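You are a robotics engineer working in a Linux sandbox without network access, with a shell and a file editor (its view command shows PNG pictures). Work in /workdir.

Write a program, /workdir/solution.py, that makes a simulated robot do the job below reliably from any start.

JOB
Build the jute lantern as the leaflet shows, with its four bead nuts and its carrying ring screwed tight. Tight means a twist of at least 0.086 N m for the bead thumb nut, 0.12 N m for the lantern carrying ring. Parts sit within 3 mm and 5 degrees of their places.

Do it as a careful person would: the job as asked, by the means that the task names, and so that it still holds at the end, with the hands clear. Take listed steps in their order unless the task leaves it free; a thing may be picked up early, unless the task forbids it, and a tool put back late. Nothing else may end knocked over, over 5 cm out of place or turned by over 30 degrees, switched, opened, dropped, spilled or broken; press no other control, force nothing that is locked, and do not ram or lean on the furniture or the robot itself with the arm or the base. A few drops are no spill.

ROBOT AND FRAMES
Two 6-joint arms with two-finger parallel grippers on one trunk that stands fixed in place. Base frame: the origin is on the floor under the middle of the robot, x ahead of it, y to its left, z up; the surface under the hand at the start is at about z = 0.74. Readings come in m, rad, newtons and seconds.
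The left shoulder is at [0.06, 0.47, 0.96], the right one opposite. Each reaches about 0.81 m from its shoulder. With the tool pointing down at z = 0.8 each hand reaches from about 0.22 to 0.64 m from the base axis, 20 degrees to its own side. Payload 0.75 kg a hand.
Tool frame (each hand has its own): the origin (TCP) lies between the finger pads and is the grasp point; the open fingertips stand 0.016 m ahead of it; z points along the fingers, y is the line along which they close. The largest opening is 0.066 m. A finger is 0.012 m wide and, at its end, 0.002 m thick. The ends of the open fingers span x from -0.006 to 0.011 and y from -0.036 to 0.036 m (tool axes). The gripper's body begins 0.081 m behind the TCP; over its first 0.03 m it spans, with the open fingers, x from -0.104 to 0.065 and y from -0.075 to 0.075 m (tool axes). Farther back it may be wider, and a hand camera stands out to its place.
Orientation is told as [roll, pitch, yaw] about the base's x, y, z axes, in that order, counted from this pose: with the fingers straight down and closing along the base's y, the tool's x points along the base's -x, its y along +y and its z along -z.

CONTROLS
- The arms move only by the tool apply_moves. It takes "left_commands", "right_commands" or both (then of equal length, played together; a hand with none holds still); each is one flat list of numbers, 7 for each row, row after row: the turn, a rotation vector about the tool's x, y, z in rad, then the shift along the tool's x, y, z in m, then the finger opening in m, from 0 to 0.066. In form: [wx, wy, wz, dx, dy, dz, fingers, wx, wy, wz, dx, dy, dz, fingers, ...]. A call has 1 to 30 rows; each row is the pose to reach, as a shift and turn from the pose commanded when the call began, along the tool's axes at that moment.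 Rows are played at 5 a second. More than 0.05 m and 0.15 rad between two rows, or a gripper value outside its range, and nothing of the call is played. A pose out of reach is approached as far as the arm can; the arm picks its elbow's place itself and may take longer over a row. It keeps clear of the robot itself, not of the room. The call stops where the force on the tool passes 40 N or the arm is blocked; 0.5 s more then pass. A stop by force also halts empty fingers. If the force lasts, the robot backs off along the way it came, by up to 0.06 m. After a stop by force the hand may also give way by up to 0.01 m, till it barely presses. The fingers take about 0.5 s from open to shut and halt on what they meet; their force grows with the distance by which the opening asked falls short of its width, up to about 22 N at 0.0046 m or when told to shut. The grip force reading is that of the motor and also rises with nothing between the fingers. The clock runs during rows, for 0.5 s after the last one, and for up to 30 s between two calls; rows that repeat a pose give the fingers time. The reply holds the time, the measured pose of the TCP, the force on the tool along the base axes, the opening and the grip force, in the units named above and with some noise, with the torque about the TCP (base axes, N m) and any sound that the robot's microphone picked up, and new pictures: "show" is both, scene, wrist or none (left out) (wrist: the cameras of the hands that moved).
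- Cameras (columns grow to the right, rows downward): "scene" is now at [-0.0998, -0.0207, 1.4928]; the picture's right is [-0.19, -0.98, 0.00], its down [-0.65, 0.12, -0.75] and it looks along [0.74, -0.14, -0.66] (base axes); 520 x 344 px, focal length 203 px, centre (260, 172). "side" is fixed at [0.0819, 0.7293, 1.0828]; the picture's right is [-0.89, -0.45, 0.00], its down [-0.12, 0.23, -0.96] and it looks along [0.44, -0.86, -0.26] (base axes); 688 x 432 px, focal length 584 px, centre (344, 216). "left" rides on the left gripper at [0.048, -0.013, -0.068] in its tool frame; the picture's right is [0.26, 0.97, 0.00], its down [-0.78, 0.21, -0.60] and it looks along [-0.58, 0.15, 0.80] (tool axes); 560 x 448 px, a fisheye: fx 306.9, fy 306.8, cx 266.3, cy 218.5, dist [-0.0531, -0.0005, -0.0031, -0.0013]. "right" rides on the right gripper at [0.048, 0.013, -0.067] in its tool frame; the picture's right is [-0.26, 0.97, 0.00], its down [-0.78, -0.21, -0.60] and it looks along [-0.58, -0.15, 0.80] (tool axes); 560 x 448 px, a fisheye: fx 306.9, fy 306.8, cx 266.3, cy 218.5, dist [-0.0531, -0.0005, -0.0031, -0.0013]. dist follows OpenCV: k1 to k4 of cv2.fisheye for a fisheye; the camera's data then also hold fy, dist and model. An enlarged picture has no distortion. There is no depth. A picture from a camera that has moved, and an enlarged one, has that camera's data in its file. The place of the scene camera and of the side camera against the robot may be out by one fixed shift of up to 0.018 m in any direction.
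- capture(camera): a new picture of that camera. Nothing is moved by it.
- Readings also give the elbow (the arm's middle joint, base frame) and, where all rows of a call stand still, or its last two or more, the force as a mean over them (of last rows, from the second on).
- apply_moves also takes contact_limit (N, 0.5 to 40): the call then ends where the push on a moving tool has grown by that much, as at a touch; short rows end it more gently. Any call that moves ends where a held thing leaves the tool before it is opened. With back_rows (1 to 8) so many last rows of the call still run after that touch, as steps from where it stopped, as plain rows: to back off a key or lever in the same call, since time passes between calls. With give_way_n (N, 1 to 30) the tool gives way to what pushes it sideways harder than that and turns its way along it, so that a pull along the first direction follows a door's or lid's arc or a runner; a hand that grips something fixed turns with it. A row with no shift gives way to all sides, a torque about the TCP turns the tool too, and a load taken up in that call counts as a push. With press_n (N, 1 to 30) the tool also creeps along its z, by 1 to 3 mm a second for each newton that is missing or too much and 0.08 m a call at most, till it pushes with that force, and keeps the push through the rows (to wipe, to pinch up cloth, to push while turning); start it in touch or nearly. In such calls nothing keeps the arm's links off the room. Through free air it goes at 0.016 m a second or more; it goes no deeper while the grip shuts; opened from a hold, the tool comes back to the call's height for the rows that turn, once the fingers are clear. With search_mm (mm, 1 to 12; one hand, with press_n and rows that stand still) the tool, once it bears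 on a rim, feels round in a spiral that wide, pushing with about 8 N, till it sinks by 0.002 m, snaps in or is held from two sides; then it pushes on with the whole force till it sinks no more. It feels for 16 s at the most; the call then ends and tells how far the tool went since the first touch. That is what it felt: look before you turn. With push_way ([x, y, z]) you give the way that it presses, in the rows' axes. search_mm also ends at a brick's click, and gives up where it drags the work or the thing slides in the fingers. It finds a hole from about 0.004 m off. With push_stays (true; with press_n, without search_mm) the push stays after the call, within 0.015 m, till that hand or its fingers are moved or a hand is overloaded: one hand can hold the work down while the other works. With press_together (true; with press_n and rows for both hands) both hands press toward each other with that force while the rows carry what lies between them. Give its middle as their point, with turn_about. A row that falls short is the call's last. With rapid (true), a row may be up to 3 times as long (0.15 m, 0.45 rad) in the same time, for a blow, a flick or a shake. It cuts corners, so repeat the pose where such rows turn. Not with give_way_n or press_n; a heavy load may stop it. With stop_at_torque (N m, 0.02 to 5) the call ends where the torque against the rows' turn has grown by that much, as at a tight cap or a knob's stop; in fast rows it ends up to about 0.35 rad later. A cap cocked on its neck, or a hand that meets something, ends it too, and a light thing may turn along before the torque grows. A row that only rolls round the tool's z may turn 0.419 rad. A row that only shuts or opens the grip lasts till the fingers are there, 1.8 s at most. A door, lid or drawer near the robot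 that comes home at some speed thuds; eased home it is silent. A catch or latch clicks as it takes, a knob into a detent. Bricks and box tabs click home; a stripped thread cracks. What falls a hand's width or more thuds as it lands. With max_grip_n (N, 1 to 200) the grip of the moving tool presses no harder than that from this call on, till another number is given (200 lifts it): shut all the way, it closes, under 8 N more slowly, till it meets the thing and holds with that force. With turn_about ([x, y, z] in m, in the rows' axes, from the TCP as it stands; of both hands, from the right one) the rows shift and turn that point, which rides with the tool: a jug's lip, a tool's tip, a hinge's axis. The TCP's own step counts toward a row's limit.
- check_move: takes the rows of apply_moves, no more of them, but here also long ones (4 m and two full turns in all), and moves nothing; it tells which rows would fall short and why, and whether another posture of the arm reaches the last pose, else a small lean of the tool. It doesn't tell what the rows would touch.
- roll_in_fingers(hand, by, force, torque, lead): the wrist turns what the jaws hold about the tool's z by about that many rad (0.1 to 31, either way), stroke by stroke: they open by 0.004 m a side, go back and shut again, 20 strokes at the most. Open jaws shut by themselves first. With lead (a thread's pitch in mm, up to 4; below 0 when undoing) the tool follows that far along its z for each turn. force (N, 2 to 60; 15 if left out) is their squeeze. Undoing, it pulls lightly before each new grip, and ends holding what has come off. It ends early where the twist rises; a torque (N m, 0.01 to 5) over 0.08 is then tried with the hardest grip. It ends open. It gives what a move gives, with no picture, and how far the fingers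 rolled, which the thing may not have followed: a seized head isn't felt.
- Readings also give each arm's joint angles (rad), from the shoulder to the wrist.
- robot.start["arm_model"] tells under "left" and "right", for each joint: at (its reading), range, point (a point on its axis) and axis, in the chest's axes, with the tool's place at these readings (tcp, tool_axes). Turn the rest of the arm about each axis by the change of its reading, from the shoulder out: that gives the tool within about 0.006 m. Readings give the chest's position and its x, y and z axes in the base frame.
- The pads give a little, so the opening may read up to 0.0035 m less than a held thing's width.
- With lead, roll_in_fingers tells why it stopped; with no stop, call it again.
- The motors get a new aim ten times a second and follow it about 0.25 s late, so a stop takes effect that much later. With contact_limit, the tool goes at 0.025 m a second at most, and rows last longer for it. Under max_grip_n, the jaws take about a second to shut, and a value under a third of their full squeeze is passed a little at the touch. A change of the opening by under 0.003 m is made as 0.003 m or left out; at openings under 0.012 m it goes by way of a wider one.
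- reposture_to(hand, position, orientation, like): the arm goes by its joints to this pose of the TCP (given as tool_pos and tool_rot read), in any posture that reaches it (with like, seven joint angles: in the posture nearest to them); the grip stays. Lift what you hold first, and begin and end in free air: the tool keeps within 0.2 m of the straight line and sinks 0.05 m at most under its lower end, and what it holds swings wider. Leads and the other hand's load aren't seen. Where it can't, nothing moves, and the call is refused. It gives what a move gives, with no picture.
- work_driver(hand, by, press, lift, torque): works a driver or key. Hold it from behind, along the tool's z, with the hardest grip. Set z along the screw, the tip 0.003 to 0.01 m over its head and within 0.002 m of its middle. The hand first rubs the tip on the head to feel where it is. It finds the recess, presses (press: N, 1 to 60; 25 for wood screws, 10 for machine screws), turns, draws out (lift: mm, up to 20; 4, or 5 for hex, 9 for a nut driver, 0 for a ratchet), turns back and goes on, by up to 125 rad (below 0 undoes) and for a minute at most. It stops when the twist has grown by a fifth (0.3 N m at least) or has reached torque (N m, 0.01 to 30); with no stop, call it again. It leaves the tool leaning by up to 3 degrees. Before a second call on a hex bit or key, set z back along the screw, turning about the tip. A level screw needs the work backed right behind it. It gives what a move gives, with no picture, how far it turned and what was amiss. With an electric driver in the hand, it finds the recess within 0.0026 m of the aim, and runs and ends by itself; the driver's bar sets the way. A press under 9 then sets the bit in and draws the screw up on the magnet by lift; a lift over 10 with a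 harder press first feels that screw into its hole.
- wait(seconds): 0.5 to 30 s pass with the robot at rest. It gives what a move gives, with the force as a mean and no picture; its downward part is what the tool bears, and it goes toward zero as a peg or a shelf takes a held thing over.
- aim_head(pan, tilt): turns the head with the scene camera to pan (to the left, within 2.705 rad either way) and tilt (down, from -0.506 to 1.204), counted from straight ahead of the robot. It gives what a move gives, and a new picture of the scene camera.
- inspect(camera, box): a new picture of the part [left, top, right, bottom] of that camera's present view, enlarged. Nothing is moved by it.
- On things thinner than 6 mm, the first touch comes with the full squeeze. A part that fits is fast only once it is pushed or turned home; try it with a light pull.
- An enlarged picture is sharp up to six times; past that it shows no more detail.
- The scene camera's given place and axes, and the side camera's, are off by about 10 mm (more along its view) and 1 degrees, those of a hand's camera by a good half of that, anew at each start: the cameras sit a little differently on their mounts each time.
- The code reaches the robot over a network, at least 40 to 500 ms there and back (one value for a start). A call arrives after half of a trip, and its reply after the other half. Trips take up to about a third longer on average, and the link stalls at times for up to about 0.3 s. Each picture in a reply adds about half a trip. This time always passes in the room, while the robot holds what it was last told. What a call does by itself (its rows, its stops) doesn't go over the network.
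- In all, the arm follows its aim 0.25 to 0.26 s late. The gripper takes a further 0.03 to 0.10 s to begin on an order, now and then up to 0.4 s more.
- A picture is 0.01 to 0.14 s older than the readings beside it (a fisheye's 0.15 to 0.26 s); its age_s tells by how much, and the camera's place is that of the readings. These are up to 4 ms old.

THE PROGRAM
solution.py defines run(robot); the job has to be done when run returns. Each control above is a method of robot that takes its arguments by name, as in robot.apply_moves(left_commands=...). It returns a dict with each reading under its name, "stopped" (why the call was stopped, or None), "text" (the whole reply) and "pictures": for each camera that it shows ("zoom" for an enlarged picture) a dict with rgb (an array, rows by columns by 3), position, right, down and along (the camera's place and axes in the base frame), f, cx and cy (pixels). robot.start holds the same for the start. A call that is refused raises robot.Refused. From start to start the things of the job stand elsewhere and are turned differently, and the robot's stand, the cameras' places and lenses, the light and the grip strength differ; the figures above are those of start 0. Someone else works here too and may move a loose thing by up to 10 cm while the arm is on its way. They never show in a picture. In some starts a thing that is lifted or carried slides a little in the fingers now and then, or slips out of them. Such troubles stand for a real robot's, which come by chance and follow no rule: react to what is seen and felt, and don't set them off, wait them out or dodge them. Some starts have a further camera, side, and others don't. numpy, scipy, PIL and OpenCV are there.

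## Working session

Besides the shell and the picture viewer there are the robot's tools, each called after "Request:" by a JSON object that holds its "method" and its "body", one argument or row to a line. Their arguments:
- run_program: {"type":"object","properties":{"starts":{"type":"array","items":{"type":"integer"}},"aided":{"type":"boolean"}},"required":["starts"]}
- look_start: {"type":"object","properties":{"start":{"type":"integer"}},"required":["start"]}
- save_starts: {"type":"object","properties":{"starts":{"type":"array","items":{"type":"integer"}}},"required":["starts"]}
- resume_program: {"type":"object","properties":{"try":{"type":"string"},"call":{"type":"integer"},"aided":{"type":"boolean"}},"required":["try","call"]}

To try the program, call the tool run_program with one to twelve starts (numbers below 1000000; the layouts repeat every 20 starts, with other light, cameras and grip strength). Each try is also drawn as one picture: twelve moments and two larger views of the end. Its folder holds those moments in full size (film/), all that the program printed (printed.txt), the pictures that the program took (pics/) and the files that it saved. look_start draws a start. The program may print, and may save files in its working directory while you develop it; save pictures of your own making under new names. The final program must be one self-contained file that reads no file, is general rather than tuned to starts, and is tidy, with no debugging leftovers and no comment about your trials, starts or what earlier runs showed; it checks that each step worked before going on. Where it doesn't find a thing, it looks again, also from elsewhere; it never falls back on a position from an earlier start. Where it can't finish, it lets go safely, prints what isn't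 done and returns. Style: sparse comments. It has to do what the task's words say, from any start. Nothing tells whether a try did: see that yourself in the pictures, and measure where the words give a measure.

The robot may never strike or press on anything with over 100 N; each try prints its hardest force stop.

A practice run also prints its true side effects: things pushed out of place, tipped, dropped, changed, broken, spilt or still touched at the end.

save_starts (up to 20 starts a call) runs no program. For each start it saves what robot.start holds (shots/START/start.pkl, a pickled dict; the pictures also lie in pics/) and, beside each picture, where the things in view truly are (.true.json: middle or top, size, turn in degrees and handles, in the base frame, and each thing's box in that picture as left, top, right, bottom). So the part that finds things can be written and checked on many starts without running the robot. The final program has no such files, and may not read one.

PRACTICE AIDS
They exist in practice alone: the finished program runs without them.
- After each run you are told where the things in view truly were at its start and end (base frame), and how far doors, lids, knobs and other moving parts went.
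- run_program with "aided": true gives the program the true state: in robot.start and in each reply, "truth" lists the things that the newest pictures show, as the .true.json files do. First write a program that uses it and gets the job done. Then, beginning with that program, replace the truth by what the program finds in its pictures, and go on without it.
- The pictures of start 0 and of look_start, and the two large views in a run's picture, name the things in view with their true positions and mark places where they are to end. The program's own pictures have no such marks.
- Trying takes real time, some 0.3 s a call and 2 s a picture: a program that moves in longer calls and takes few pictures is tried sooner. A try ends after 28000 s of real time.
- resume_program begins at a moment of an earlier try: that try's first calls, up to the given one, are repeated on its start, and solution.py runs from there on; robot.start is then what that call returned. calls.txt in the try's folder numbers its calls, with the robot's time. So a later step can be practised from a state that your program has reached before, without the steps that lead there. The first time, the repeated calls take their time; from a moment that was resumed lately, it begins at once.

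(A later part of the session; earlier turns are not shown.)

```bash
cd /workdir && cat src/h_hands.py src/g_grips.py
```

```text
# ---------------------------------------------------------------- basic skills

LIFT = 0.036
# The parts that give in a grip, and the squeeze to hold them with.
SOFT = dict(roof=7, ring=12)


class Place:
    """Where a kind of part belongs on its anchor.

    On its way in it can catch at the mouths, and from the drops it slides home by itself: both are heights over that place.
    """

    def __init__(self, kind, anchor, point, mouths, yaw=0.0, label=None, guides=(), slack=1.3, drops=()):
        self.kind, self.anchor, self.label, self.guides = kind, anchor, label, list(guides)
        self.turns, self.drops = TURNS['nut' if kind == 'ring' else kind], vec(0, *drops) * MM
        self.offset, self.mouths, self.slack = at(*vec(*point) * MM, yaw), [mouth * MM for mouth in mouths], slack * MM

    @property
    def T(self):
        return self.anchor.T @ self.offset

    def miss(self, part):
        """How far the part is off sideways, how high it stands, and by how much it leans."""
        local = inv(self.T) @ part.T
        return norm(local[:2, 3]), local[2, 3], lean_of(local)

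    def rise(self, part):
        """How high the part's highest side stands over its seat."""
        _, height, lean = self.miss(part)
        return height + max(lean - 0.7 * DEG, 0) * part.shape.width

    def has_entered(self, part):
        aside, height, lean = self.miss(part)
        return aside < 12 * MM and height < self.mouths[0] + 2 * MM and lean < 12 * DEG

    def turn_of(self, part):
        """That one of the part's equal turns which it is nearest to."""
        return min(self.turns, key=lambda T: abs(yaw_of(inv(self.T @ T) @ part.T)))

    def confine(self, part):
        """A part that is well into its place has only its play to be off sideways."""
        gain = part.cov[:, 3:5] @ np.linalg.inv(part.cov[3:5, 3:5] + np.eye(2) * (0.7 * MM) ** 2)
        part.T, part.cov = nudged(part.T, gain @ (self.T[:2, 3] - part.p[:2])), part.cov - gain @ part.cov[3:5]

    def settle(self, part):
        """Takes the part to rest flat on its seat."""
        local = inv(self.T) @ part.T
        part.T = self.T @ at(*local[:2, 3], 0, yaw_of(local))


class Worker(Cell):
    def __init__(self, robot):
        super().__init__(robot)
        self.grips = make_grips(self.shapes)

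    def tune(self, arm):
        """Learns the arm's errors from a few looks at the base."""
        target, good = vec(-0.02, -0.03 * arm.side, 0.03), 0
        for n, (heading, rise) in enumerate([(35, 50), (5, 30), (85, 35), (45, 70), (50, 22), (20, 45), (70, 55), (30, 35)]):
            def wish(h, r, far):
                return 4 * wrap(h - heading * DEG * arm.side) ** 2 + 6 * (r - rise * DEG) ** 2 + 4 * far

            q = self.viewpoint(arm, target, 0.05, wish, self.landmarks, near=0.33 if n == 0 else 0.2)
            if q is None:
                continue
            self.travel(arm, q, (0.05, 0.016, OPEN, 0.03)[n % 4])
            self.look([arm], spots=[(target, 0.1)])
            good += self.quality > 0.45
            if good < 2 and self.quality < 0.45:
                good = 0
                arm.start_afresh()
            if n < 3 or np.trace(arm.mount.cov[3:, 3:]) > (2 * MM) ** 2:
                self.find_mount(arm)
            if good == 5:
                return
        if good < 3:
            raise Trouble(f'the {arm.name} hand camera does not make out the base')

    def adjust(self, arm, goal, point, tolerance, tries=5):
        """Trims the hand until the point that it carries (given where it is to be) is within tolerance across."""
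        local = carry(inv(goal), point)
        for _ in range(tries):
            hand = arm.hand()
            miss, askew = point - carry(hand, local), norm(twist_between(hand, goal)[:3])
            if norm(miss[:2]) < tolerance and abs(miss[2]) < tolerance + MM and askew < 0.8 * DEG:
                return
            arm.slide(goal if askew > 0.5 * DEG else shifted(hand, miss))

    def spot(self, part):
        return carry(part.T, part.shape.middle), 1.15 * part.shape.radius + 4 * MM

    def holder(self, part):
        return next((arm for arm in self.arms if arm.held is part), None)

    def check_hold(self, arm, eyes, spots, also=(), inside=None):
        """Measures how the held part sits; between flat pads it can slide two ways and pivot."""
        part, hand = arm.held, arm.hand()
        if not self.has_load(arm):
            raise Trouble(f'the {part.name} has left the {arm.name} hand')
        self.squash(arm)
        x, y, z = hand[:3, :3].T
        ways = vec([*y, *np.cross(y, part.p - carry(hand, TIP))], [0, 0, 0, *x], [0, 0, 0, *z]).T * [2.5 * DEG, 2.5 * MM, 2.5 * MM]
        for wide in (1, 16):
            part.cov = wide * (ways @ ways.T + spread(0.8, 0.8, 0.6, 0.6))
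            if inside and wide == 1:
                inside.confine(part)
            for body in also:
                body.cov = spread(0.2, 1, 0.4, 0.3)
            (share, count), *_ = self.look(eyes, [part, *also], spots, starts=16 * int(np.sqrt(wide)))
            if share > 0.5:
                return
        if share < 0.3 and count > 8:
            raise Trouble(f'the {part.name} is not in the {arm.name} hand as it should be')

    def squash(self, arm):
        if arm.held.name in SOFT:
            note('squash', state(self, arm))
            factor = min((arm.opening + 0.7 * MM) / arm.hold.width, 1)
            arm.held.shape = self.shapes[arm.held.name].squashed(arm.grip[1, :3], factor)

    def has_load(self, arm):
        return arm.opening > 0.45 * arm.hold.width

    def reach(self, arm, part, grip):
        """Brings the open fingers round the part."""
        was, T = part.T, part.T @ grip.T
        self.travel(arm, arm.solve(shifted(T, T[:3, :3] @ grip.out)), grip.gap())
        part.cov = spread(1, 3, 2.5, 1.2)
        (share, count), = self.look([arm], [part], [self.spot(part)])
        change = twist_between(was, part.T)
        if share < 0.3 or count < 10 or norm(change[3:]) > 8 * MM or norm(change[:3]) > 10 * DEG:
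            part.shown = 0
            raise Trouble(f'the {part.name} is not where it was')
        T, arm.hold = part.T @ grip.T, grip
        near = shifted(T, T[:3, :3] @ (grip.out - 0.018 * unit(grip.out)))
        arm.slide(near)
        self.adjust(arm, near, carry(near, TIP), 1.0 * MM, 3)
        arm.slide(T, 0.005, free=False)
        self.adjust(arm, T, carry(T, TIP), 1.2 * MM, 2)

    def pick(self, arm, part, grip, T, rise):
        """Takes the part, which lies at T, from the bench or from the other hand."""
        giver, part.T = self.holder(part), T
        if giver:
            giver.take(part)
        else:
            self.park(self.other(arm))
        self.reach(arm, part, grip)
        arm.set_gap(0, rest=1, max_grip_n=SOFT.get(part.name, 200))
        note('grip', part.name, arm.opening / MM, grip.width / MM, twist_between(part.T @ grip.T, arm.hand()) / U)
        if not -2 * MM < grip.width - arm.opening < (10 if part.name in SOFT else 4) * MM:
            raise Trouble(f'the grip missed the {part.name}')
        arm.take(part)
        arm.grip[1, 3] = inv(grip.T)[1, 3]
        if giver:
            self.let_go(giver)
            self.park(giver)
        elif rise:
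            arm.slide(shifted(arm.hand(), UP * rise), 0.006, rest=3, partly=True)
        self.squash(arm)
        part.cov = spread(2.5, 2.5, 1.5, 1.5)
        self.look([arm], [part], [self.spot(part)])

    def let_go(self, arm):
        """Opens as wide as there is room for, and backs off until the fingers are clear."""
        hand, grip = arm.hand(), arm.hold
        out = hand[:3, :3] @ grip.out
        q = arm.solve(shifted(hand, np.outer([0, 0.5, 1], out)))
        things = self.obstacles(arm, [part for part in self.parts if norm(part.p - carry(hand, inv(grip.T)[:3, 3])) < 8 * MM])
        roomy = [share for share in (2, 1.5, 1, 0.75) if clearance(arm.hull(q, grip.gap(share)), things, 0.01).min() > 3 * MM]
        arm.play([arm.q], free=False)
        if arm.held:
            arm.held.shape, arm.held = self.shapes[arm.held.name], None
        arm.set_gap(grip.gap(max(roomy, default=0.5)), max_grip_n=200)
        arm.hold = None
        arm.slide(shifted(hand, out), 0.007, rest=3, partly=True)

    def watch(self, arm, point, radius, skip):
        """Brings the idle hand's camera to see the point across the working hand's line of sight."""
        helper, way = self.other(arm), point - arm.camera().p

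        def wish(heading, rise, far):
            return 1.2 * np.cos(heading - np.arctan2(way[1], way[0])) ** 2 + 4 * far + 1.5 * (rise - 0.55) ** 2

        q = self.viewpoint(helper, point, radius, wish, skip, near=0.19)
        if q is None:
            return [arm, self.head]
        self.travel(helper, q)
        return [arm, helper, self.head]

    def bring(self, arm, T, tolerance):
        self.adjust(arm, T @ inv(arm.grip), T[:3, 3], tolerance)

    def lower(self, arm, T):
        arm.slide(T @ inv(arm.grip), 0.003, free=False, rest=2)

    def insert(self, arm, place, goal):
        """Lowers the held part to its place in short steps, pecking at each mouth and wherever else it catches."""
        part, top, goal = arm.held, place.mouths[0], inv(place.T) @ goal
        drop, goal[2, 3] = goal[2, 3], 0
        floor, bias = drop if drop > MM else -3 * MM, 0 * UP
        radius = max(0.03, 1.1 * norm(part.shape.corners[:, :2], axis=1).max())

        def over(height, misses=0):
            aside = bias + 0.45 * MM * np.sqrt(misses // 2) * vec(np.cos(2.4 * misses), np.sin(2.4 * misses), 0)
            return shifted(place.T @ goal @ at(0, 0, 0, 0.4 * MM / part.shape.width * (0, 1, -1)[misses % 3]), aside + UP * height)

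        if not place.has_entered(part):
            self.park(self.other(arm))
            self.travel(arm, arm.solve(over(top + 0.014) @ inv(arm.grip)))
        eyes = self.watch(arm, over(top)[:3, 3], 0.7 * radius, [part, self.base, *place.guides])
        misses, due, guided, inside = 0, np.inf, False, False
        for _ in range(50):
            spot = over(0)[:3, 3] + UP * np.clip(part.p[2] - over(0)[2, 3] - 5 * MM, 0, top)
            watching = ([arm], [], ()) if guided else (eyes, [(spot, radius)], place.guides)
            self.check_hold(arm, *watching, inside and place)
            height = place.miss(part)[1]
            note('insert', part.name, 'h', height / MM, 'due', due / MM, 'misses', misses, twist_between(over(height), part.T)[:5] / U[:5], arm.moment)
            if height < place.slack + drop:
                return
            height = place.rise(part)
            mouth = max([m for m in place.mouths if m < height + 2 * MM], default=0)
            if height > due:
                misses, mouth = misses + 1, max(mouth, height)
                if misses > 14:
                    break
                self.jostled()
                bias = np.clip(bias + (place.T[:3, 3] - part.p) * vec(0.5, 0.5, 0) * inside, -1.5 * MM, 1.5 * MM)
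                arm.slide(over(mouth + 4 * MM) @ inv(arm.grip), 0.004)
            elif due < np.inf and not guided:
                misses = 0
            inside = mouth < top - 2 * MM
            if height > mouth + 20 * MM or not mouth:
                aim = max(height - 26 * MM, mouth + 4 * MM if mouth else floor)
                due, guided = aim + 6 * MM if aim > 0 else place.slack, aim > max(mouth, drop) + 16 * MM
                self.lower(arm, over(aim))
            else:
                self.bring(arm, over(mouth + 2.5 * MM, misses), 0.5 * MM)
                due, guided = max(mouth - 2 * MM, place.slack), False
                self.lower(arm, over(max(mouth - 6 * MM, floor), misses))
        raise Trouble(f'the {part.name} does not go in')

    def set_down(self, arm, T):
        part = arm.held
        self.park(self.other(arm))
        self.travel(arm, arm.solve(shifted(T, UP * 0.018) @ inv(arm.grip)))
        self.check_hold(arm, [arm, self.head], [self.spot(part)])
        self.bring(arm, shifted(T, UP * 0.005), 2 * MM)
        self.lower(arm, shifted(T, -UP * 0.003))
        if part.p[2] > T[2, 3] + 4 * MM:
            raise Trouble(f'something lies under the {part.name}')
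        self.let_go(arm)
        part.T, part.cov = T, spread(1, 3, 2.5, 0.5)
        self.look([arm], [part], [self.spot(part)])

    def slot_in(self, slot, arm, T):
        self.insert(arm, slot, T)
        self.let_go(arm)

    def hand_over(self, giver, T, grip, turn_by):
        part = giver.held
        self.park(self.other(giver))
        self.travel(giver, giver.solve(T @ inv(giver.grip)))
        self.check_hold(giver, [giver], [self.spot(part)])
        self.pick(self.other(giver), part, grip, part.T @ turn_by, 0)

    def arc(self, arm, part, T):
        """The best sweep of this hand round the part at T: its cost, the arm, the grip and the first and last heading."""
        things, headings = self.obstacles(arm, [part], False), np.arange(180, -540, -4) * DEG
        best = np.inf, arm, None, 0, 0
        for grip in self.grips['turn ' + part.name]:
            poses = T @ frame(rot_z(headings[:90])) @ grip.T
            q = arm.solve(poses)
            fine = (leeway(q) > 0.03) & (np.abs(q - np.roll(q, 1, 0)).max(1) < 0.2)
            fine &= leeway(arm.solve(shifted(poses, poses[:, :3, :3] @ grip.out))) > 0
            if fine.any():
                fine[fine] = clearance(arm.hull(q[fine], grip.gap()), things, 0.01) > 2 * MM
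            for start, end in np.flatnonzero(np.diff(np.r_[0, fine, fine, 0].astype(int))).reshape(-1, 2):
                spare = max(end - start - 54, 0) // 2
                high, low = headings[start + spare], headings[end - spare - 1]
                if high - low > 0.3:
                    best = min(best, (grip.cost + 2 / (high - low), arm, grip, high, low), key=first)
        return best

# ---------------------------------------------------------------- grips, and the choice among them

TIP = vec(3.9, 0, 16) * MM


def spins(count):
    return frame(rot_z(np.arange(count) * 2 * np.pi / count))


class Grips:
    """A table of ways to hold a part: the hand's pose T in the part's frame, the width held, the way out and a cost."""

    def __init__(self, **columns):
        vars(self).update(columns)

    def __getitem__(self, rows):
        return Grips(**{name: column[rows] for name, column in vars(self).items()})

    def __add__(self, more):
        return Grips(**{name: np.concatenate([column, getattr(more, name)]) for name, column in vars(self).items()})

    def gap(self, share=1.0):
        return np.minimum(self.width + share * self.spare, OPEN)


def grips_on(shape, R, point, past, width, cost, spare=14, upward=False):
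    """The fingertips go past the point by so many mm, open wider than the part by spare, and leave backward or upward."""
    each = np.ones(len(R))
    tip = (point + R[:, :, 2] * np.reshape(past, (-1, 1))) * MM
    away = np.outer(each, UP) if upward else -R[:, :, 2]
    inside = np.where(away > 0, shape.corners.max(0) - tip, tip - shape.corners.min(0)) + 5 * MM * np.abs(R[:, :, 0])
    back = (inside / np.maximum(np.abs(away), 1e-6)).min(1) + 0.02
    grips = Grips(T=frame(R, tip - R @ TIP), out=(away[:, None] @ R)[:, 0] * back[:, None],
                  width=width * each * MM, spare=spare * each * MM, cost=cost * each)
    hand = hand_spheres(1)
    points = carry(grips.T, hand[:, :3]) + (R[:, :, 1] * grips.gap(0.5)[:, None])[:, None] * hand[:, 4:]
    return grips[clearance(np.insert(points, 3, hand[:, 3], 2), [Body('part', frame(), shape)], MM) > 0]


def tilts(limit, step=7):
    return np.arange(-(limit // step), limit // step + 1) * step * DEG


def make_grips(shapes):
    grips = {}

    def add(name, *row, **options):
        more = grips_on(shapes[name.split()[-1]], *row, **options)
        grips[name] = grips[name] + more if name in grips else more

    tilt, lean = grid(tilts(70, 5), tilts(10, 5))
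    add('socket', pointing(0, tilt, lean), np.outer(12 + 2 * (np.abs(tilt) > 0.9), UP), 2, 50, 0.4 * tilt ** 2 + 12 * lean ** 2, spare=12)
    tilt, way = grid(tilts(66, 3), [-1, 1])
    add('socket', pointing(0, tilt), np.outer(way, [0, 23, 0]) + [0, 0, 12], 2, 6, 1.5 + 0.4 * tilt ** 2, spare=9, upward=True)
    tilt, lean, height = grid(tilts(84, 6), tilts(10, 5), [22, 33])
    add('candle', pointing(0, tilt, lean), np.outer(height, UP), 1, 38, 0.4 * tilt ** 2 + 12 * lean ** 2, spare=12)
    tilt = tilts(144, 12)[np.abs(tilts(144, 12)) > 1.6]
    add('candle', pointing(0, tilt), (0, 0, 22), 1, 38, 0.5, spare=12)
    heading, tilt, height, past = grid(np.arange(8) * 45 * DEG, tilts(77), [40, 55, 70, 85, 95], [8, 3])
    corner = np.abs(np.sin(2 * heading))
    add('post', pointing(heading, tilt), np.outer(height, UP), past, 20 + 8.3 * corner,
        0.4 * tilt ** 2 + 1.5 * corner + ((height - 75) / 60) ** 2 + 0.4 * (past < 8))
    tilt, along, height = grid(tilts(84), [-30, -18, 0, 18, 30], [78, 90])
    add('panel', pointing(np.pi / 2, tilt), np.c_[0 * along, along, height], 5, 5, 0.4 * tilt ** 2 + (along / 45) ** 2, spare=11)
    tilt, way, height = grid(vec(49, 63, 77, 91) * DEG, [-1, 1], [45, 62])
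    add('panel', pointing(np.pi / 2, way * tilt), np.c_[0 * way, -30 * way, height], 5, 5, 0.6 + 0.4 * tilt ** 2, spare=11)
    tilt, way, along = grid(tilts(63), [-1, 1], [-14, 0, 14])
    add('plate', pointing(0, tilt), np.c_[along, way * 46.75, 0 * way + 3], 1, 30.3, 0.4 * tilt ** 2 + (along / 20) ** 2, upward=True)
    heading, tilt = grid(np.arange(0, 90, 10) * DEG, tilts(70))
    add('roof', pointing(heading, tilt), (0, 0, 62), 2, 2 * DIM['knob'], 0.4 * tilt ** 2)
    tilt = tilts(77)
    add('nut', pointing(0, tilt), (0, 0, 0), 3.5, 20.5, 0.4 * tilt ** 2)
    add('nut', pointing(0, tilt), (0, 0, 0), 1.0, 20.5, 1 + 0.4 * tilt ** 2, spare=9)
    tilt, loop = tilts(112), 2 * (DIM['ring'] + DIM['ring_t'])
    add('ring', pointing(np.pi / 2, tilt), (0, 0, DIM['ring_z']), 2.5, loop, 0.2 * tilt ** 2)
    tilt = tilt[np.abs(tilt) > 1.1]
    add('ring', pointing(np.pi / 2, tilt), (0, 0, 6.5), 3, 2 * DIM['hub'], 0.3 + 0.2 * tilt ** 2)
    tilt = tilts(70, 10)
    add('turn nut', pointing(0, tilt), (0, 0, 0.5), 3.5, 20.5, 0.5 * tilt ** 2, spare=9)
    add('turn ring', pointing(np.pi / 2, tilt), (0, 0, DIM['ring_z']), 4, loop, 0.5 * tilt ** 2, spare=18)
    return grips


# The turns that leave a part as it is; some may also be taken up the other way round.
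TURNS = dict(socket=spins(60), candle=spins(48), post=spins(1), panel=spins(2), plate=spins(4), roof=spins(4), nut=spins(24),
             ring=spins(2))
FLIPS = dict(post=frame(turn(np.pi * unit(vec(1, 1, 0))), UP * DIM['post_h'] * MM), nut=frame(rot_x(np.pi)))


class Stage:
    """The cost of each grip on a part at each of its poses, for one arm; room for the hand is checked on demand."""

    def __init__(self, arm, grips, poses, rise, things, spare=1.0, lax=False):
        self.arm, self.grips, self.poses, self.things, self.gap = arm, grips, poses, things, grips.gap(spare)
        self.least = -(4 if lax else 2) * MM
        T = poses[:, None] @ grips.T
        back = (T[..., :3, :3] @ grips.out[..., None])[..., 0]
        self.q = np.stack([arm.solve(shifted(T, step)) for step in (0, back, back / 2, UP * rise, UP * rise / 3)])
        free = np.maximum(leeway(self.q).min(0), -1)
        fine = (free > -0.05 * lax) & (np.abs(self.q - self.q[0]).max((0, 3)) < 1.2)
        self.cost = np.where(fine, 0.5 * np.exp(-free / 0.12) + 0.03 * self.q[0, ..., 3] ** 2, np.inf)
        self.checked = ~fine

    def check(self, bound, count):
        """Checks the entries with the lowest bound on the whole plan's cost."""
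        bound = np.where(self.checked, np.inf, bound)
        k, j = np.unravel_index(np.argsort(bound, axis=None)[:min(np.isfinite(bound).sum(), count)], bound.shape)
        room = np.full(len(k), 0.012)
        for n, q in enumerate(self.q):
            live = room > self.least
            if live.any():
                gap = self.gap[j[live]] if n < 3 else self.grips.width[j[live]]
                room[live] = np.minimum(room[live], clearance(self.arm.hull(q[k[live], j[live]], gap), self.things, 0.012))
        self.cost[k, j] += np.where(room > self.least, 3 * np.exp(-np.maximum(room, self.least) / (2 * MM)), np.inf)
        self.checked[k, j] = True


def cheapest(*stages, limit=np.inf):
    """The cheapest grip that serves all the stages: its cost, its row and the part's pose at each stage."""
    for n in range(200):
        lows = [stage.cost.min(0) for stage in stages]
        total = stages[0].grips.cost + sum(lows)
        j = int(total.argmin())
        picks = [int(stage.cost[:, j].argmin()) for stage in stages]
        if not total[j] < limit:
            break
        if all(stage.checked[k, j] for stage, k in zip(stages, picks)):
            return total[j], j, [stage.poses[k] for stage, k in zip(stages, picks)]
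        for stage, low in zip(stages, lows):
            stage.check(stage.cost + total - np.where(np.isfinite(low), low, 0), 100 + 20 * n)
    return np.inf, None, None
```

```bash
cd /workdir && cat src/e_cell.py src/i_find.py
```

```text
# ---------------------------------------------------------------- the workplace: routes and looks

HOME = vec(0.1, -0.6, 1.95, 0, 1.6, 0)


def grid(*axes):
    return [a.ravel() for a in np.meshgrid(*axes, indexing='ij')]


def found_share(result):
    return sum(share * count for share, count in result) / max(sum(count for _, count in result), 1)


class Cell:
    """Everything is kept in the kit's frame, whose origin lies on the mat under the middle of the lantern's base."""

    def __init__(self, robot):
        self.robot, self.head = robot, Head(robot)
        self.arms = [Arm(robot, 'right'), Arm(robot, 'left')]
        self.shapes = {name: make(DIM) for name, make in MAKERS.items()}
        self.bench = Body('bench', frame(), self.shapes['bench'])
        self.base = Body('base', frame(), self.shapes['base'], spread(0.01, 0.2, 0.3, 0.02))
        self.landmarks, self.parts, self.built = [self.bench, self.base], [], self.base.riders
        self.leaflet = Body('leaflet', at(0.16, 0, 0), make_leaflet())
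        self.trunk = Body('trunk', frame(), make_blocks([((-300, -620, 0), (185, 620, 845)), ((-200, -120, 0), (20, 120, 1600))]))

    def stand_at(self, T):
        """Sets where the robot's own frame lies, as far as the head camera tells."""
        self.trunk.T = T
        for arm in self.arms:
            arm.footing = T
            arm.calibrate()

    def other(self, arm):
        return self.arms[1 - self.arms.index(arm)]

    def things(self):
        return self.landmarks + self.parts + [self.leaflet] + self.arms[0].bodies() + self.arms[1].bodies()

    def obstacles(self, arm, skip=(), with_other=True):
        things = [thing for thing in self.landmarks + self.parts if thing not in skip and thing is not arm.held]
        return things + [self.leaflet, self.trunk] + (self.other(arm).bodies() if with_other else [])

    def route(self, arm, goal, gap, wide):
        """A joint path that keeps clear of all things, timed by how much room it has; None if there is none."""
        def away(q):
            return norm((q[:, None] - ends) * LEVERS, axis=2)

        def room(q):
            widest = gaps + (gaps.max() - gaps) * np.clip(away(q) / 0.03 - 1, 0, 1)
            return clearance(arm.hull(q, widest.min(1), load), things, 0.045)

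        def spare(q):
            return room(q) - np.minimum(tight - 0.3 * np.abs(tight) - MM + 7 * wide * away(q), wide).min(1)

        ends, gaps = np.array([arm.q, goal]), np.maximum(vec(arm.gap, gap), arm.opening if arm.held else 0)
        load, things = arm.load(), self.obstacles(arm)
        tight, random = room(ends), np.random.default_rng(1)
        nodes = [ends, [HOME]]
        for q, T in zip(ends, arm.hand(ends)):
            back, up = grid([0, 0.04, 0.09, 0.15], [0, 0.03, 0.07, 0.13, 0.2])
            nodes.append(arm.solve(shifted(T, np.outer(up, UP) - np.outer(back, T[:3, 2])))[1:])
            lift, fold = grid([0.07, 0.15, 0.3], [0, 0.2, 0.5])
            nodes.append(q + np.outer(lift, [0, -1, 0, 0, 0.7, 0]) + np.outer(fold, [0, -0.7, 1, 0, -0.3, 0]))
        nodes = np.concatenate(nodes)
        pairs, mix = nodes[random.integers(len(nodes), size=(2, 50))], random.random((50, 6))
        nodes = np.r_[nodes, pairs[0] * mix + pairs[1] * (1 - mix) + random.normal(size=(50, 6)) * 0.1]
        nodes = np.r_[ends, nodes[2:][leeway(nodes[2:]) > 0]]
        nodes = nodes[np.r_[True, True, spare(nodes[2:]) > 0]]
        cost, checked = norm((nodes[:, None] - nodes) * LEVERS, axis=2) + 0.03, set()
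        while len(checked) < 500:
            far, before = dijkstra(cost, indices=0, return_predecessors=True)
            if not np.isfinite(far[1]):
                break
            way = [1]
            while way[0]:
                way.insert(0, before[way[0]])
            for edge in zip(way, way[1:]):
                if edge not in checked:
                    checked.add(edge)
                    if spare(resampled(nodes[list(edge)], 0.015)).min() < 0:
                        cost[edge] = cost[edge[::-1]] = np.inf
                        cost[edge, :] += 0.004
                        break
            else:
                path = resampled(nodes[way], 0.01)
                left = np.linspace(0.01 * len(path), 0, len(path))
                pace = np.clip(np.minimum(0.9 * room(path), 0.012 + 0.5 * left), 0.008, 0.04)
                times = np.r_[0, np.cumsum(norm(np.diff(path, axis=0) * LEVERS, axis=1) / pace[1:])]
                marks = np.linspace(0, times[-1], int(times[-1]) + 2)[1:]
                return np.stack([np.interp(marks, times, column) for column in path.T], 1)

    def travel(self, arm, goal, gap=None, rest=3):
        """Goes there by a free way, and changes the opening once the fingers are in the clear."""
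        gap = arm.gap if gap is None else gap
        for wide in (0.022, 0.011, 0.005):
            path = self.route(arm, goal, gap, wide)
            if path is not None:
                gone = norm((path - arm.q) * LEVERS, axis=1)
                return arm.play(path, rest=rest, gap=np.where(np.maximum.accumulate(gone) < min(0.06, gone[-1] / 2), arm.gap, gap))
        raise Trouble(f'the {arm.name} arm finds no free way')

    def park(self, arm):
        if np.abs(arm.q - HOME).max() > 0.1:
            self.travel(arm, HOME, rest=0)

    def in_sight(self, eye, points, things):
        """The share of the points that nothing hides from there."""
        distance = norm(points - eye, axis=1)
        return np.mean(cast(eye, unit(points - eye), things)[0] > distance)

    def viewpoint(self, arm, target, radius, wish, skip=(), near=0.14):
        """Joint angles from which the hand's camera sees the target; wish rates heading, elevation and distance."""
        heading, rise, far = grid(np.arange(-180, 180, 15) * DEG, vec(12, 22, 34, 47, 60, 72) * DEG, near + vec(0, 0.05, 0.11, 0.18, 0.27, 0.38))
        R = pointing(heading, np.pi / 2 - rise - 0.9)
        eyes = target - far[:, None] * np.c_[np.cos(heading) * np.cos(rise), np.sin(heading) * np.cos(rise), -np.sin(rise)]
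        q = arm.solve(frame(R, eyes - R @ arm.mount.p))
        cost = wish(heading, rise, far) + 0.5 * norm((q - arm.q) * LEVERS, axis=1) + np.where(leeway(q) > 0.03, 0, np.inf)
        best = np.argsort(cost)[:min(np.isfinite(cost).sum(), 120)]
        if len(best):
            best = best[clearance(arm.hull(q[best], arm.opening, arm.load()), self.obstacles(arm), 0.04) > 0.03][:40]
        points = target + radius * np.r_[circle(8), [UP]]
        things = self.obstacles(arm, skip)
        cost = [cost[k] + 2 * (1 - self.in_sight(eyes[k], points, things)) for k in best]
        return q[best[np.argmin(cost)]] if len(best) else None

    def lock_on(self, view):
        """Finds a camera's pose from a rough guess, trying other guesses until the picture agrees."""
        camera, random, trials = view.camera, np.random.default_rng(2), []
        guess, cov = camera.T, camera.cov
        for n in range(14):
            camera.T, camera.cov = nudged(guess, random.multivariate_normal(np.zeros(6), cov) * (n > 0)), 2 * cov
            result = fit([view], self.things(), [camera], self.landmarks + self.parts, starts=64, rounds=6)
            trials.append((found_share(result.values()), camera.T, camera.cov))
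            if trials[-1][0] > 0.55:
                break
        share, T, sure = max(trials, key=first)
        note('LOCK', camera.name, len(trials), share)
        camera.T, camera.cov = (T, 9 * sure + spread(0.15, 0.15, 0.8, 0.8)) if share > 0.42 else (guess, cov)
        return share > 0.42

    def look(self, eyes, subjects=(), spots=(), starts=12):
        """Measures the cameras' and the subjects' poses; returns how much of each subject's outline was found."""
        things, views, cameras, locked = self.things(), [], [eye.camera() for eye in eyes], True
        for eye, camera in zip(eyes, cameras):
            if eye is not self.head:
                views.append(eye.whole(camera))
                if np.trace(camera.cov[3:, 3:]) > (4 * MM) ** 2:
                    locked &= self.lock_on(views[-1])
            for point, radius in spots:
                views += eye.close_up(camera, point, radius)
        self.base.cov = self.base.cov + spread(0.005, 0.02, 0.04, 0.01)
        known = self.landmarks + [part for part in self.built if part not in subjects]
        result = fit(views, things, [*cameras, self.base, *subjects], [*known, *subjects], starts=starts)
        self.views, self.quality = views, found_share([result[thing] for thing in known]) * locked
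        if self.quality > 0.3:
            for eye, camera in zip(eyes, cameras):
                eye.saw(camera)
        for arm in self.arms:
            if arm.held in subjects:
                arm.take(arm.held)
        return [result[subject] for subject in subjects]

    def jostled(self):
        """The base has some play in its cradle, and may have used it; it lies flat unless it is clearly tipped."""
        if lean_of(self.base.T) < 1.2 * DEG:
            move = at(*self.base.p[:2], 0, yaw_of(self.base.T)) @ inv(self.base.T)
            for body in [self.base, *self.built]:
                body.T = move @ body.T
        self.base.cov = spread(0.02, 0.5, 0.7, 0.04)

    def find_base(self):
        self.base.cov = spread(1.5, 1.5, 2.5, 1.5)
        self.look([self.head], spots=[(0.06 * UP, 0.12)], starts=48)
        self.jostled()

    def find_mount(self, arm):
        """Places the hand's camera against the fingers that it sees."""
        fingers = [Body('finger', at(0, way * arm.opening / 2, 0), shape) for way, shape in zip((1, -1), arm.shapes)]
        trial = Body(arm.name, arm.mount.T, cov=arm.mount.cov)
        result = fit([arm.whole(trial)], fingers, [trial], starts=64, rounds=6)
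        if found_share(result.values()) > 0.6:
            arm.mount.T, arm.mount.cov = trial.T, 4 * trial.cov + spread(0.1, 0.1, 0.2, 0.2)
            arm.calibrate()
        return found_share(result.values())

# ---------------------------------------------------------------- finding things

class Finder(Worker):
    def __init__(self, robot):
        super().__init__(robot)
        self.surveys, self.overviews, self.last_seen = [], [], {}

    def find_kit(self):
        """Finds the teal mat in the head camera and measures the base on it."""
        for pan in (0, 0.5, -0.5, 1.0, -1.0):
            picture = self.robot.aim_head(pan=pan, tilt=0.86)['pictures']['scene']
            kit = mat_pose(picture)
            if kit is None:
                continue
            middle = kit[:3, 3] - picture['position']
            picture = self.robot.aim_head(pan=float(np.arctan2(middle[1], middle[0])), tilt=0.86)['pictures']['scene']
            if self.settle_on(picture, mat_pose(picture)):
                return
        raise Trouble('the mat with the kit is nowhere in sight')

    def settle_on(self, picture, kit):
        if kit is None:
            return False
        self.stand_at(inv(kit))
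        camera = Body('scene', inv(kit) @ given_pose(picture), cov=spread(0.6, 0.6, 9, 9))
        self.lock_on(View(picture, camera))
        self.head.saw(camera)
        self.look([self.head], spots=[(vec(0, y, 0.03), 0.13) for y in (-0.28, 0, 0.28)])
        self.stand_at(self.head.pose.T @ inv(given_pose(picture)))
        return self.quality > 0.4

    def overview(self):
        self.look([self.head], spots=[(vec(-0.06, y, 0.02), 0.23) for y in (-0.24, 0.24)])
        return self.views

    def find_leaflet(self, views):
        """Finds the leaflet's white lower edge on the table behind the mat."""
        best = 0.5
        for yaw in np.arange(-16, 17) * DEG:
            points = np.c_[tuple(grid(np.arange(0.13, 0.27, 0.003), np.arange(-0.35, 0.35, 0.005), [-9 * MM]))] @ rot_z(yaw).T
            white = 0
            for view in views:
                tone = tones(view.sample(points))
                white = np.maximum(white, (tone[:, 0] > -0.6) & (np.abs(tone[:, 1:]).max(1) < 0.15))
            white = white.reshape(-1, 140).astype(np.float32)
            edge = cv2.blur(white[3:] * (1 - white[:-3]), (85, 1), borderType=cv2.BORDER_CONSTANT)
            if edge.max() > best:
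                best, self.leaflet.T = edge.max(), at(*points[140 * 3 + edge.argmax(), :2], 0, yaw)

    def loose(self, kind=None):
        held = [arm.held for arm in self.arms]
        return [part for part in self.parts if part not in self.built + held and kind in (None, part.name)]

    def missing(self):
        return [kind for kind, count in KIT.items() if sum(part.name == kind for part in self.parts) < count]

    def survey(self, eye, views):
        """Forgets the loose parts that the views show gone or show better, and takes in the missing ones that they show."""
        self.surveys = [Survey(view, self.bench, self.things()[1:]) for view in views]
        for part in self.loose():
            others = [thing for thing in self.things()[1:] if thing is not part]
            shown, filled = max(survey.match(part, survey.open(others))[2:] for survey in self.surveys)
            if shown > 0.5 and (filled < 0.5 or part.shown < min(shown - 0.1, 0.7)):
                note('GONE', part.name, part.p / MM, shown, filled)
                self.forget(part)
        for kind in self.missing():
            while kind in self.missing() and self.discover(kind, eye):
                pass

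    def scan(self):
        for arm in self.arms:
            self.park(arm)
        self.survey(self.head, self.overview())
        self.overviews = self.surveys

    def forget(self, part):
        self.parts.remove(part)
        self.last_seen[part.name] = part.p

    def discover(self, kind, eye):
        shape, things = self.shapes[kind], self.things()[1:]
        spots = [([(survey.match(Body(kind, T, shape), survey.open(things))[0], T)], survey)
                 for holder in HOLDERS.get(kind, []) for T in [at(*vec(*holder) * MM)] for survey in self.surveys]
        if max([poses[0][0] for poses, _ in spots], default=0) < 0.45:
            spots += [(poses, survey) for survey in self.surveys for poses in survey.search(kind, shape, things)]
        least = 0.45 if kind == 'ring' else 0.36
        for poses, survey in sorted(spots, key=lambda spot: -max(map(first, spot[0])))[:3]:
            trials = [Body(kind, T, shape) for rating, T in poses if rating > max(least, 0.7 * max(map(first, poses)))]
            if not trials:
                break
            views = eye.close_up(survey.view.camera, *self.spot(trials[0])) or [survey.view]
            share, part = max([(self.study(trial, views, 3), trial) for trial in trials], key=first)
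            rating, _, part.shown, _ = survey.match(part, survey.open(things))
            note('FOUND', kind, share, rating, part.shown, pose_text(part.T))
            if share > 0.45 and rating > least:
                if kind == 'panel':
                    part.label = 'rosette' if self.redness(part, views[0]) > 0.1 else 'lattice'
                self.parts.append(part)
                return True
        return False

    def peer(self, point, radius, skip=()):
        """Surveys the surroundings of the point from above with a hand's camera; returns each camera's closest view."""
        for arm in sorted(self.arms, key=lambda arm: norm(arm.frames(HOME)[0][:3, 3] - point)):
            self.park(self.other(arm))
            q = self.viewpoint(arm, point, radius, lambda heading, rise, far: 2 * (rise - 1.15) ** 2 + 3 * far, skip, near=0.19)
            if q is not None:
                self.travel(arm, q, OPEN)
                self.look([arm, self.head], spots=[(point, 1.6 * radius)])
                self.survey(arm, self.views[:1])
                return list({view.camera: view for view in self.views}.values())
        return []

    def hunt(self, wanted):
        """Looks into what the head camera cannot see, until wanted() is true."""
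        points = np.c_[tuple(grid(np.arange(-0.21, 0.22, 0.02), np.arange(-0.48, 0.49, 0.02), [0.01]))]
        unseen = clearance(np.c_[points, 0 * points[:, 0]][:, None], self.things()[1:], 0.02) > 0.01
        off_mat = norm(points - np.clip(points, (-0.19, -0.39, 0), (0.13, 0.39, 1)), axis=1)
        hope = np.exp(-off_mat / 0.04) + sum(2 * np.exp(-norm(points - p, axis=1) / 0.07) for p in self.last_seen.values())
        nearby = np.exp(-np.sum((points[:, None] - points) ** 2, -1) / 0.04 ** 2)
        for _ in range(14):
            for survey in self.surveys:
                unseen &= ~survey.bare(points, self.things()[1:])
            if wanted() or not unseen.any():
                break
            k = np.argmax(nearby @ (unseen * hope) * unseen)
            unseen &= nearby[k] < 0.5
            note('HUNT', points[k] / MM, self.missing())
            self.peer(points[k], 0.03)

    def examine(self, part):
        """Finds the part anew from close by, and returns it as two cameras see it."""
        middle = carry(part.T, part.shape.middle)
        if part.name not in HOLDERS:
            part.shown = 0
        views = self.peer(middle, part.shape.radius, [part])
        for part in self.loose(part.name):
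            if norm(carry(part.T, part.shape.middle) - middle) < max(part.shape.radius, 0.015):
                if views:
                    self.study(part, views, 3)
                note('EXAMINED', part.name, pose_text(part.T))
                return part
        raise Trouble(f'the {part.name} is not where it was')

    def study(self, part, views, doubt):
        """Tries the ways in which the part may be turned and keeps the one that the views bear out best."""
        things, shape = [thing for thing in self.things() if thing is not part], part.shape
        middle, ray = carry(part.T, shape.middle), unit(part.p - views[0].camera.p)
        uneven = np.ptp(ground(1.4 * carry(part.T, shape.corners) - 0.4 * middle)) > 0 and (ground(middle) < 0 or part.name in ('ring', 'nut'))
        level = lean_of(part.T) < 0.1 and not uneven and part.name != 'nut'
        surveys = [Survey(view, self.bench, things[1:] + [part]) for view in views if part.name == 'ring']
        trials = []
        for aspect in ASPECTS.get(part.name, [EYE]):
            R = part.T[:3, :3] @ aspect
            rise = carry(resting(shape, R, middle) - resting(shape, part.T[:3, :3], middle), shape.middle)[2]
            trial = Body(part.name, frame(R, middle - R @ shape.middle + ray * rise / min(ray[2], -0.3)), shape)
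            trial.cov = spread(1 if level else 12 if uneven or part.name == 'nut' else 3, 8, doubt, 0.7)
            trial.cov[3:, 3:] += np.outer(ray, ray) * ((7 if uneven else 0.5) * MM) ** 2
            share, _ = fit(views, things + [trial], [trial], [trial], starts=32, rounds=5, spacing=4)[trial]
            looks = [survey.match(trial, survey.open(things[1:]))[0] for survey in surveys] or [hollows_shown(view, trial, things) for view in views]
            trials.append((share + 0.7 * np.mean(looks), share, trial))
        _, share, best = max(trials, key=first)
        part.T, part.cov = best.T, best.cov
        return share

    def redness(self, part, view):
        points = np.c_[tuple(grid([0], np.linspace(-20, 20, 15), np.linspace(30, 70, 15)))] * MM
        return np.mean(tones(view.sample(carry(part.T, points)))[:, 1] > 0.55)


def hollows_shown(view, part, things):
    """How well the dark spots on the part agree with its holes and grooves (a correlation)."""
    corners = view.project(carry(part.T, part.shape.corners))
    pixels = np.c_[tuple(grid(*np.linspace(corners.min(0), corners.max(0), 80).T))]
    _, owner, paint, rise = cast(view.camera.p, view.rays(pixels), [part] + things)
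    own = (owner == 0) & view.lens.shows(pixels) & ((rise > 0.7) | (part.name != 'post'))
    hollow = np.isin(paint[own], [PAINT['hollow'], PAINT['bore']])
    if not 3 < hollow.sum() < len(hollow):
        return 0
    dark = -tones(cv2.remap(view.rgb, pixels[None, own].astype(np.float32), None, cv2.INTER_LINEAR))[0, :, 0]
    return np.corrcoef(hollow, np.maximum(dark, np.median(dark)))[0, 1]


def mat_pose(picture):
    """The kit's frame in the robot's, roughly, from the teal that the picture shows at the height of the table."""
    view = View(picture, Body('scene', given_pose(picture)))
    tone = tones(view.level(1))
    teal = (tone[..., 1] < -0.17) & (tone[..., 2] < -0.03)
    points = view.on_level(np.argwhere(teal)[:, ::-1], 0.75)
    cells = ((points[:, :2] + 1) / 0.01).astype(int)
    near = np.all((cells >= 0) & (cells < 200), axis=1)
    plan = np.zeros((200, 200), np.uint8)
    plan[tuple(cells[near].T)] = 1
    _, labels = cv2.connectedComponents(cv2.dilate(cv2.morphologyEx(plan, cv2.MORPH_OPEN, np.ones((2, 2))), np.ones((7, 7))))
    labels = labels[tuple(cells[near].T)]
    if np.count_nonzero(labels) < 500:
        return None
    points = points[near][labels == np.bincount(labels[labels > 0]).argmax()]
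    yaws = np.arange(-45, 45, 0.5) * DEG
    ends = np.percentile(points @ rot_z(yaws), [0.2, 99.8], axis=1)
    k = np.prod((ends[1] - ends[0])[:, :2], axis=1).argmin()
    return frame(rot_z(yaws[k])) @ at(*(ends[:, k].mean(0) - vec(DIM['mat_x0'] + DIM['mat_x1'], 0, 0) * MM / 2))
```

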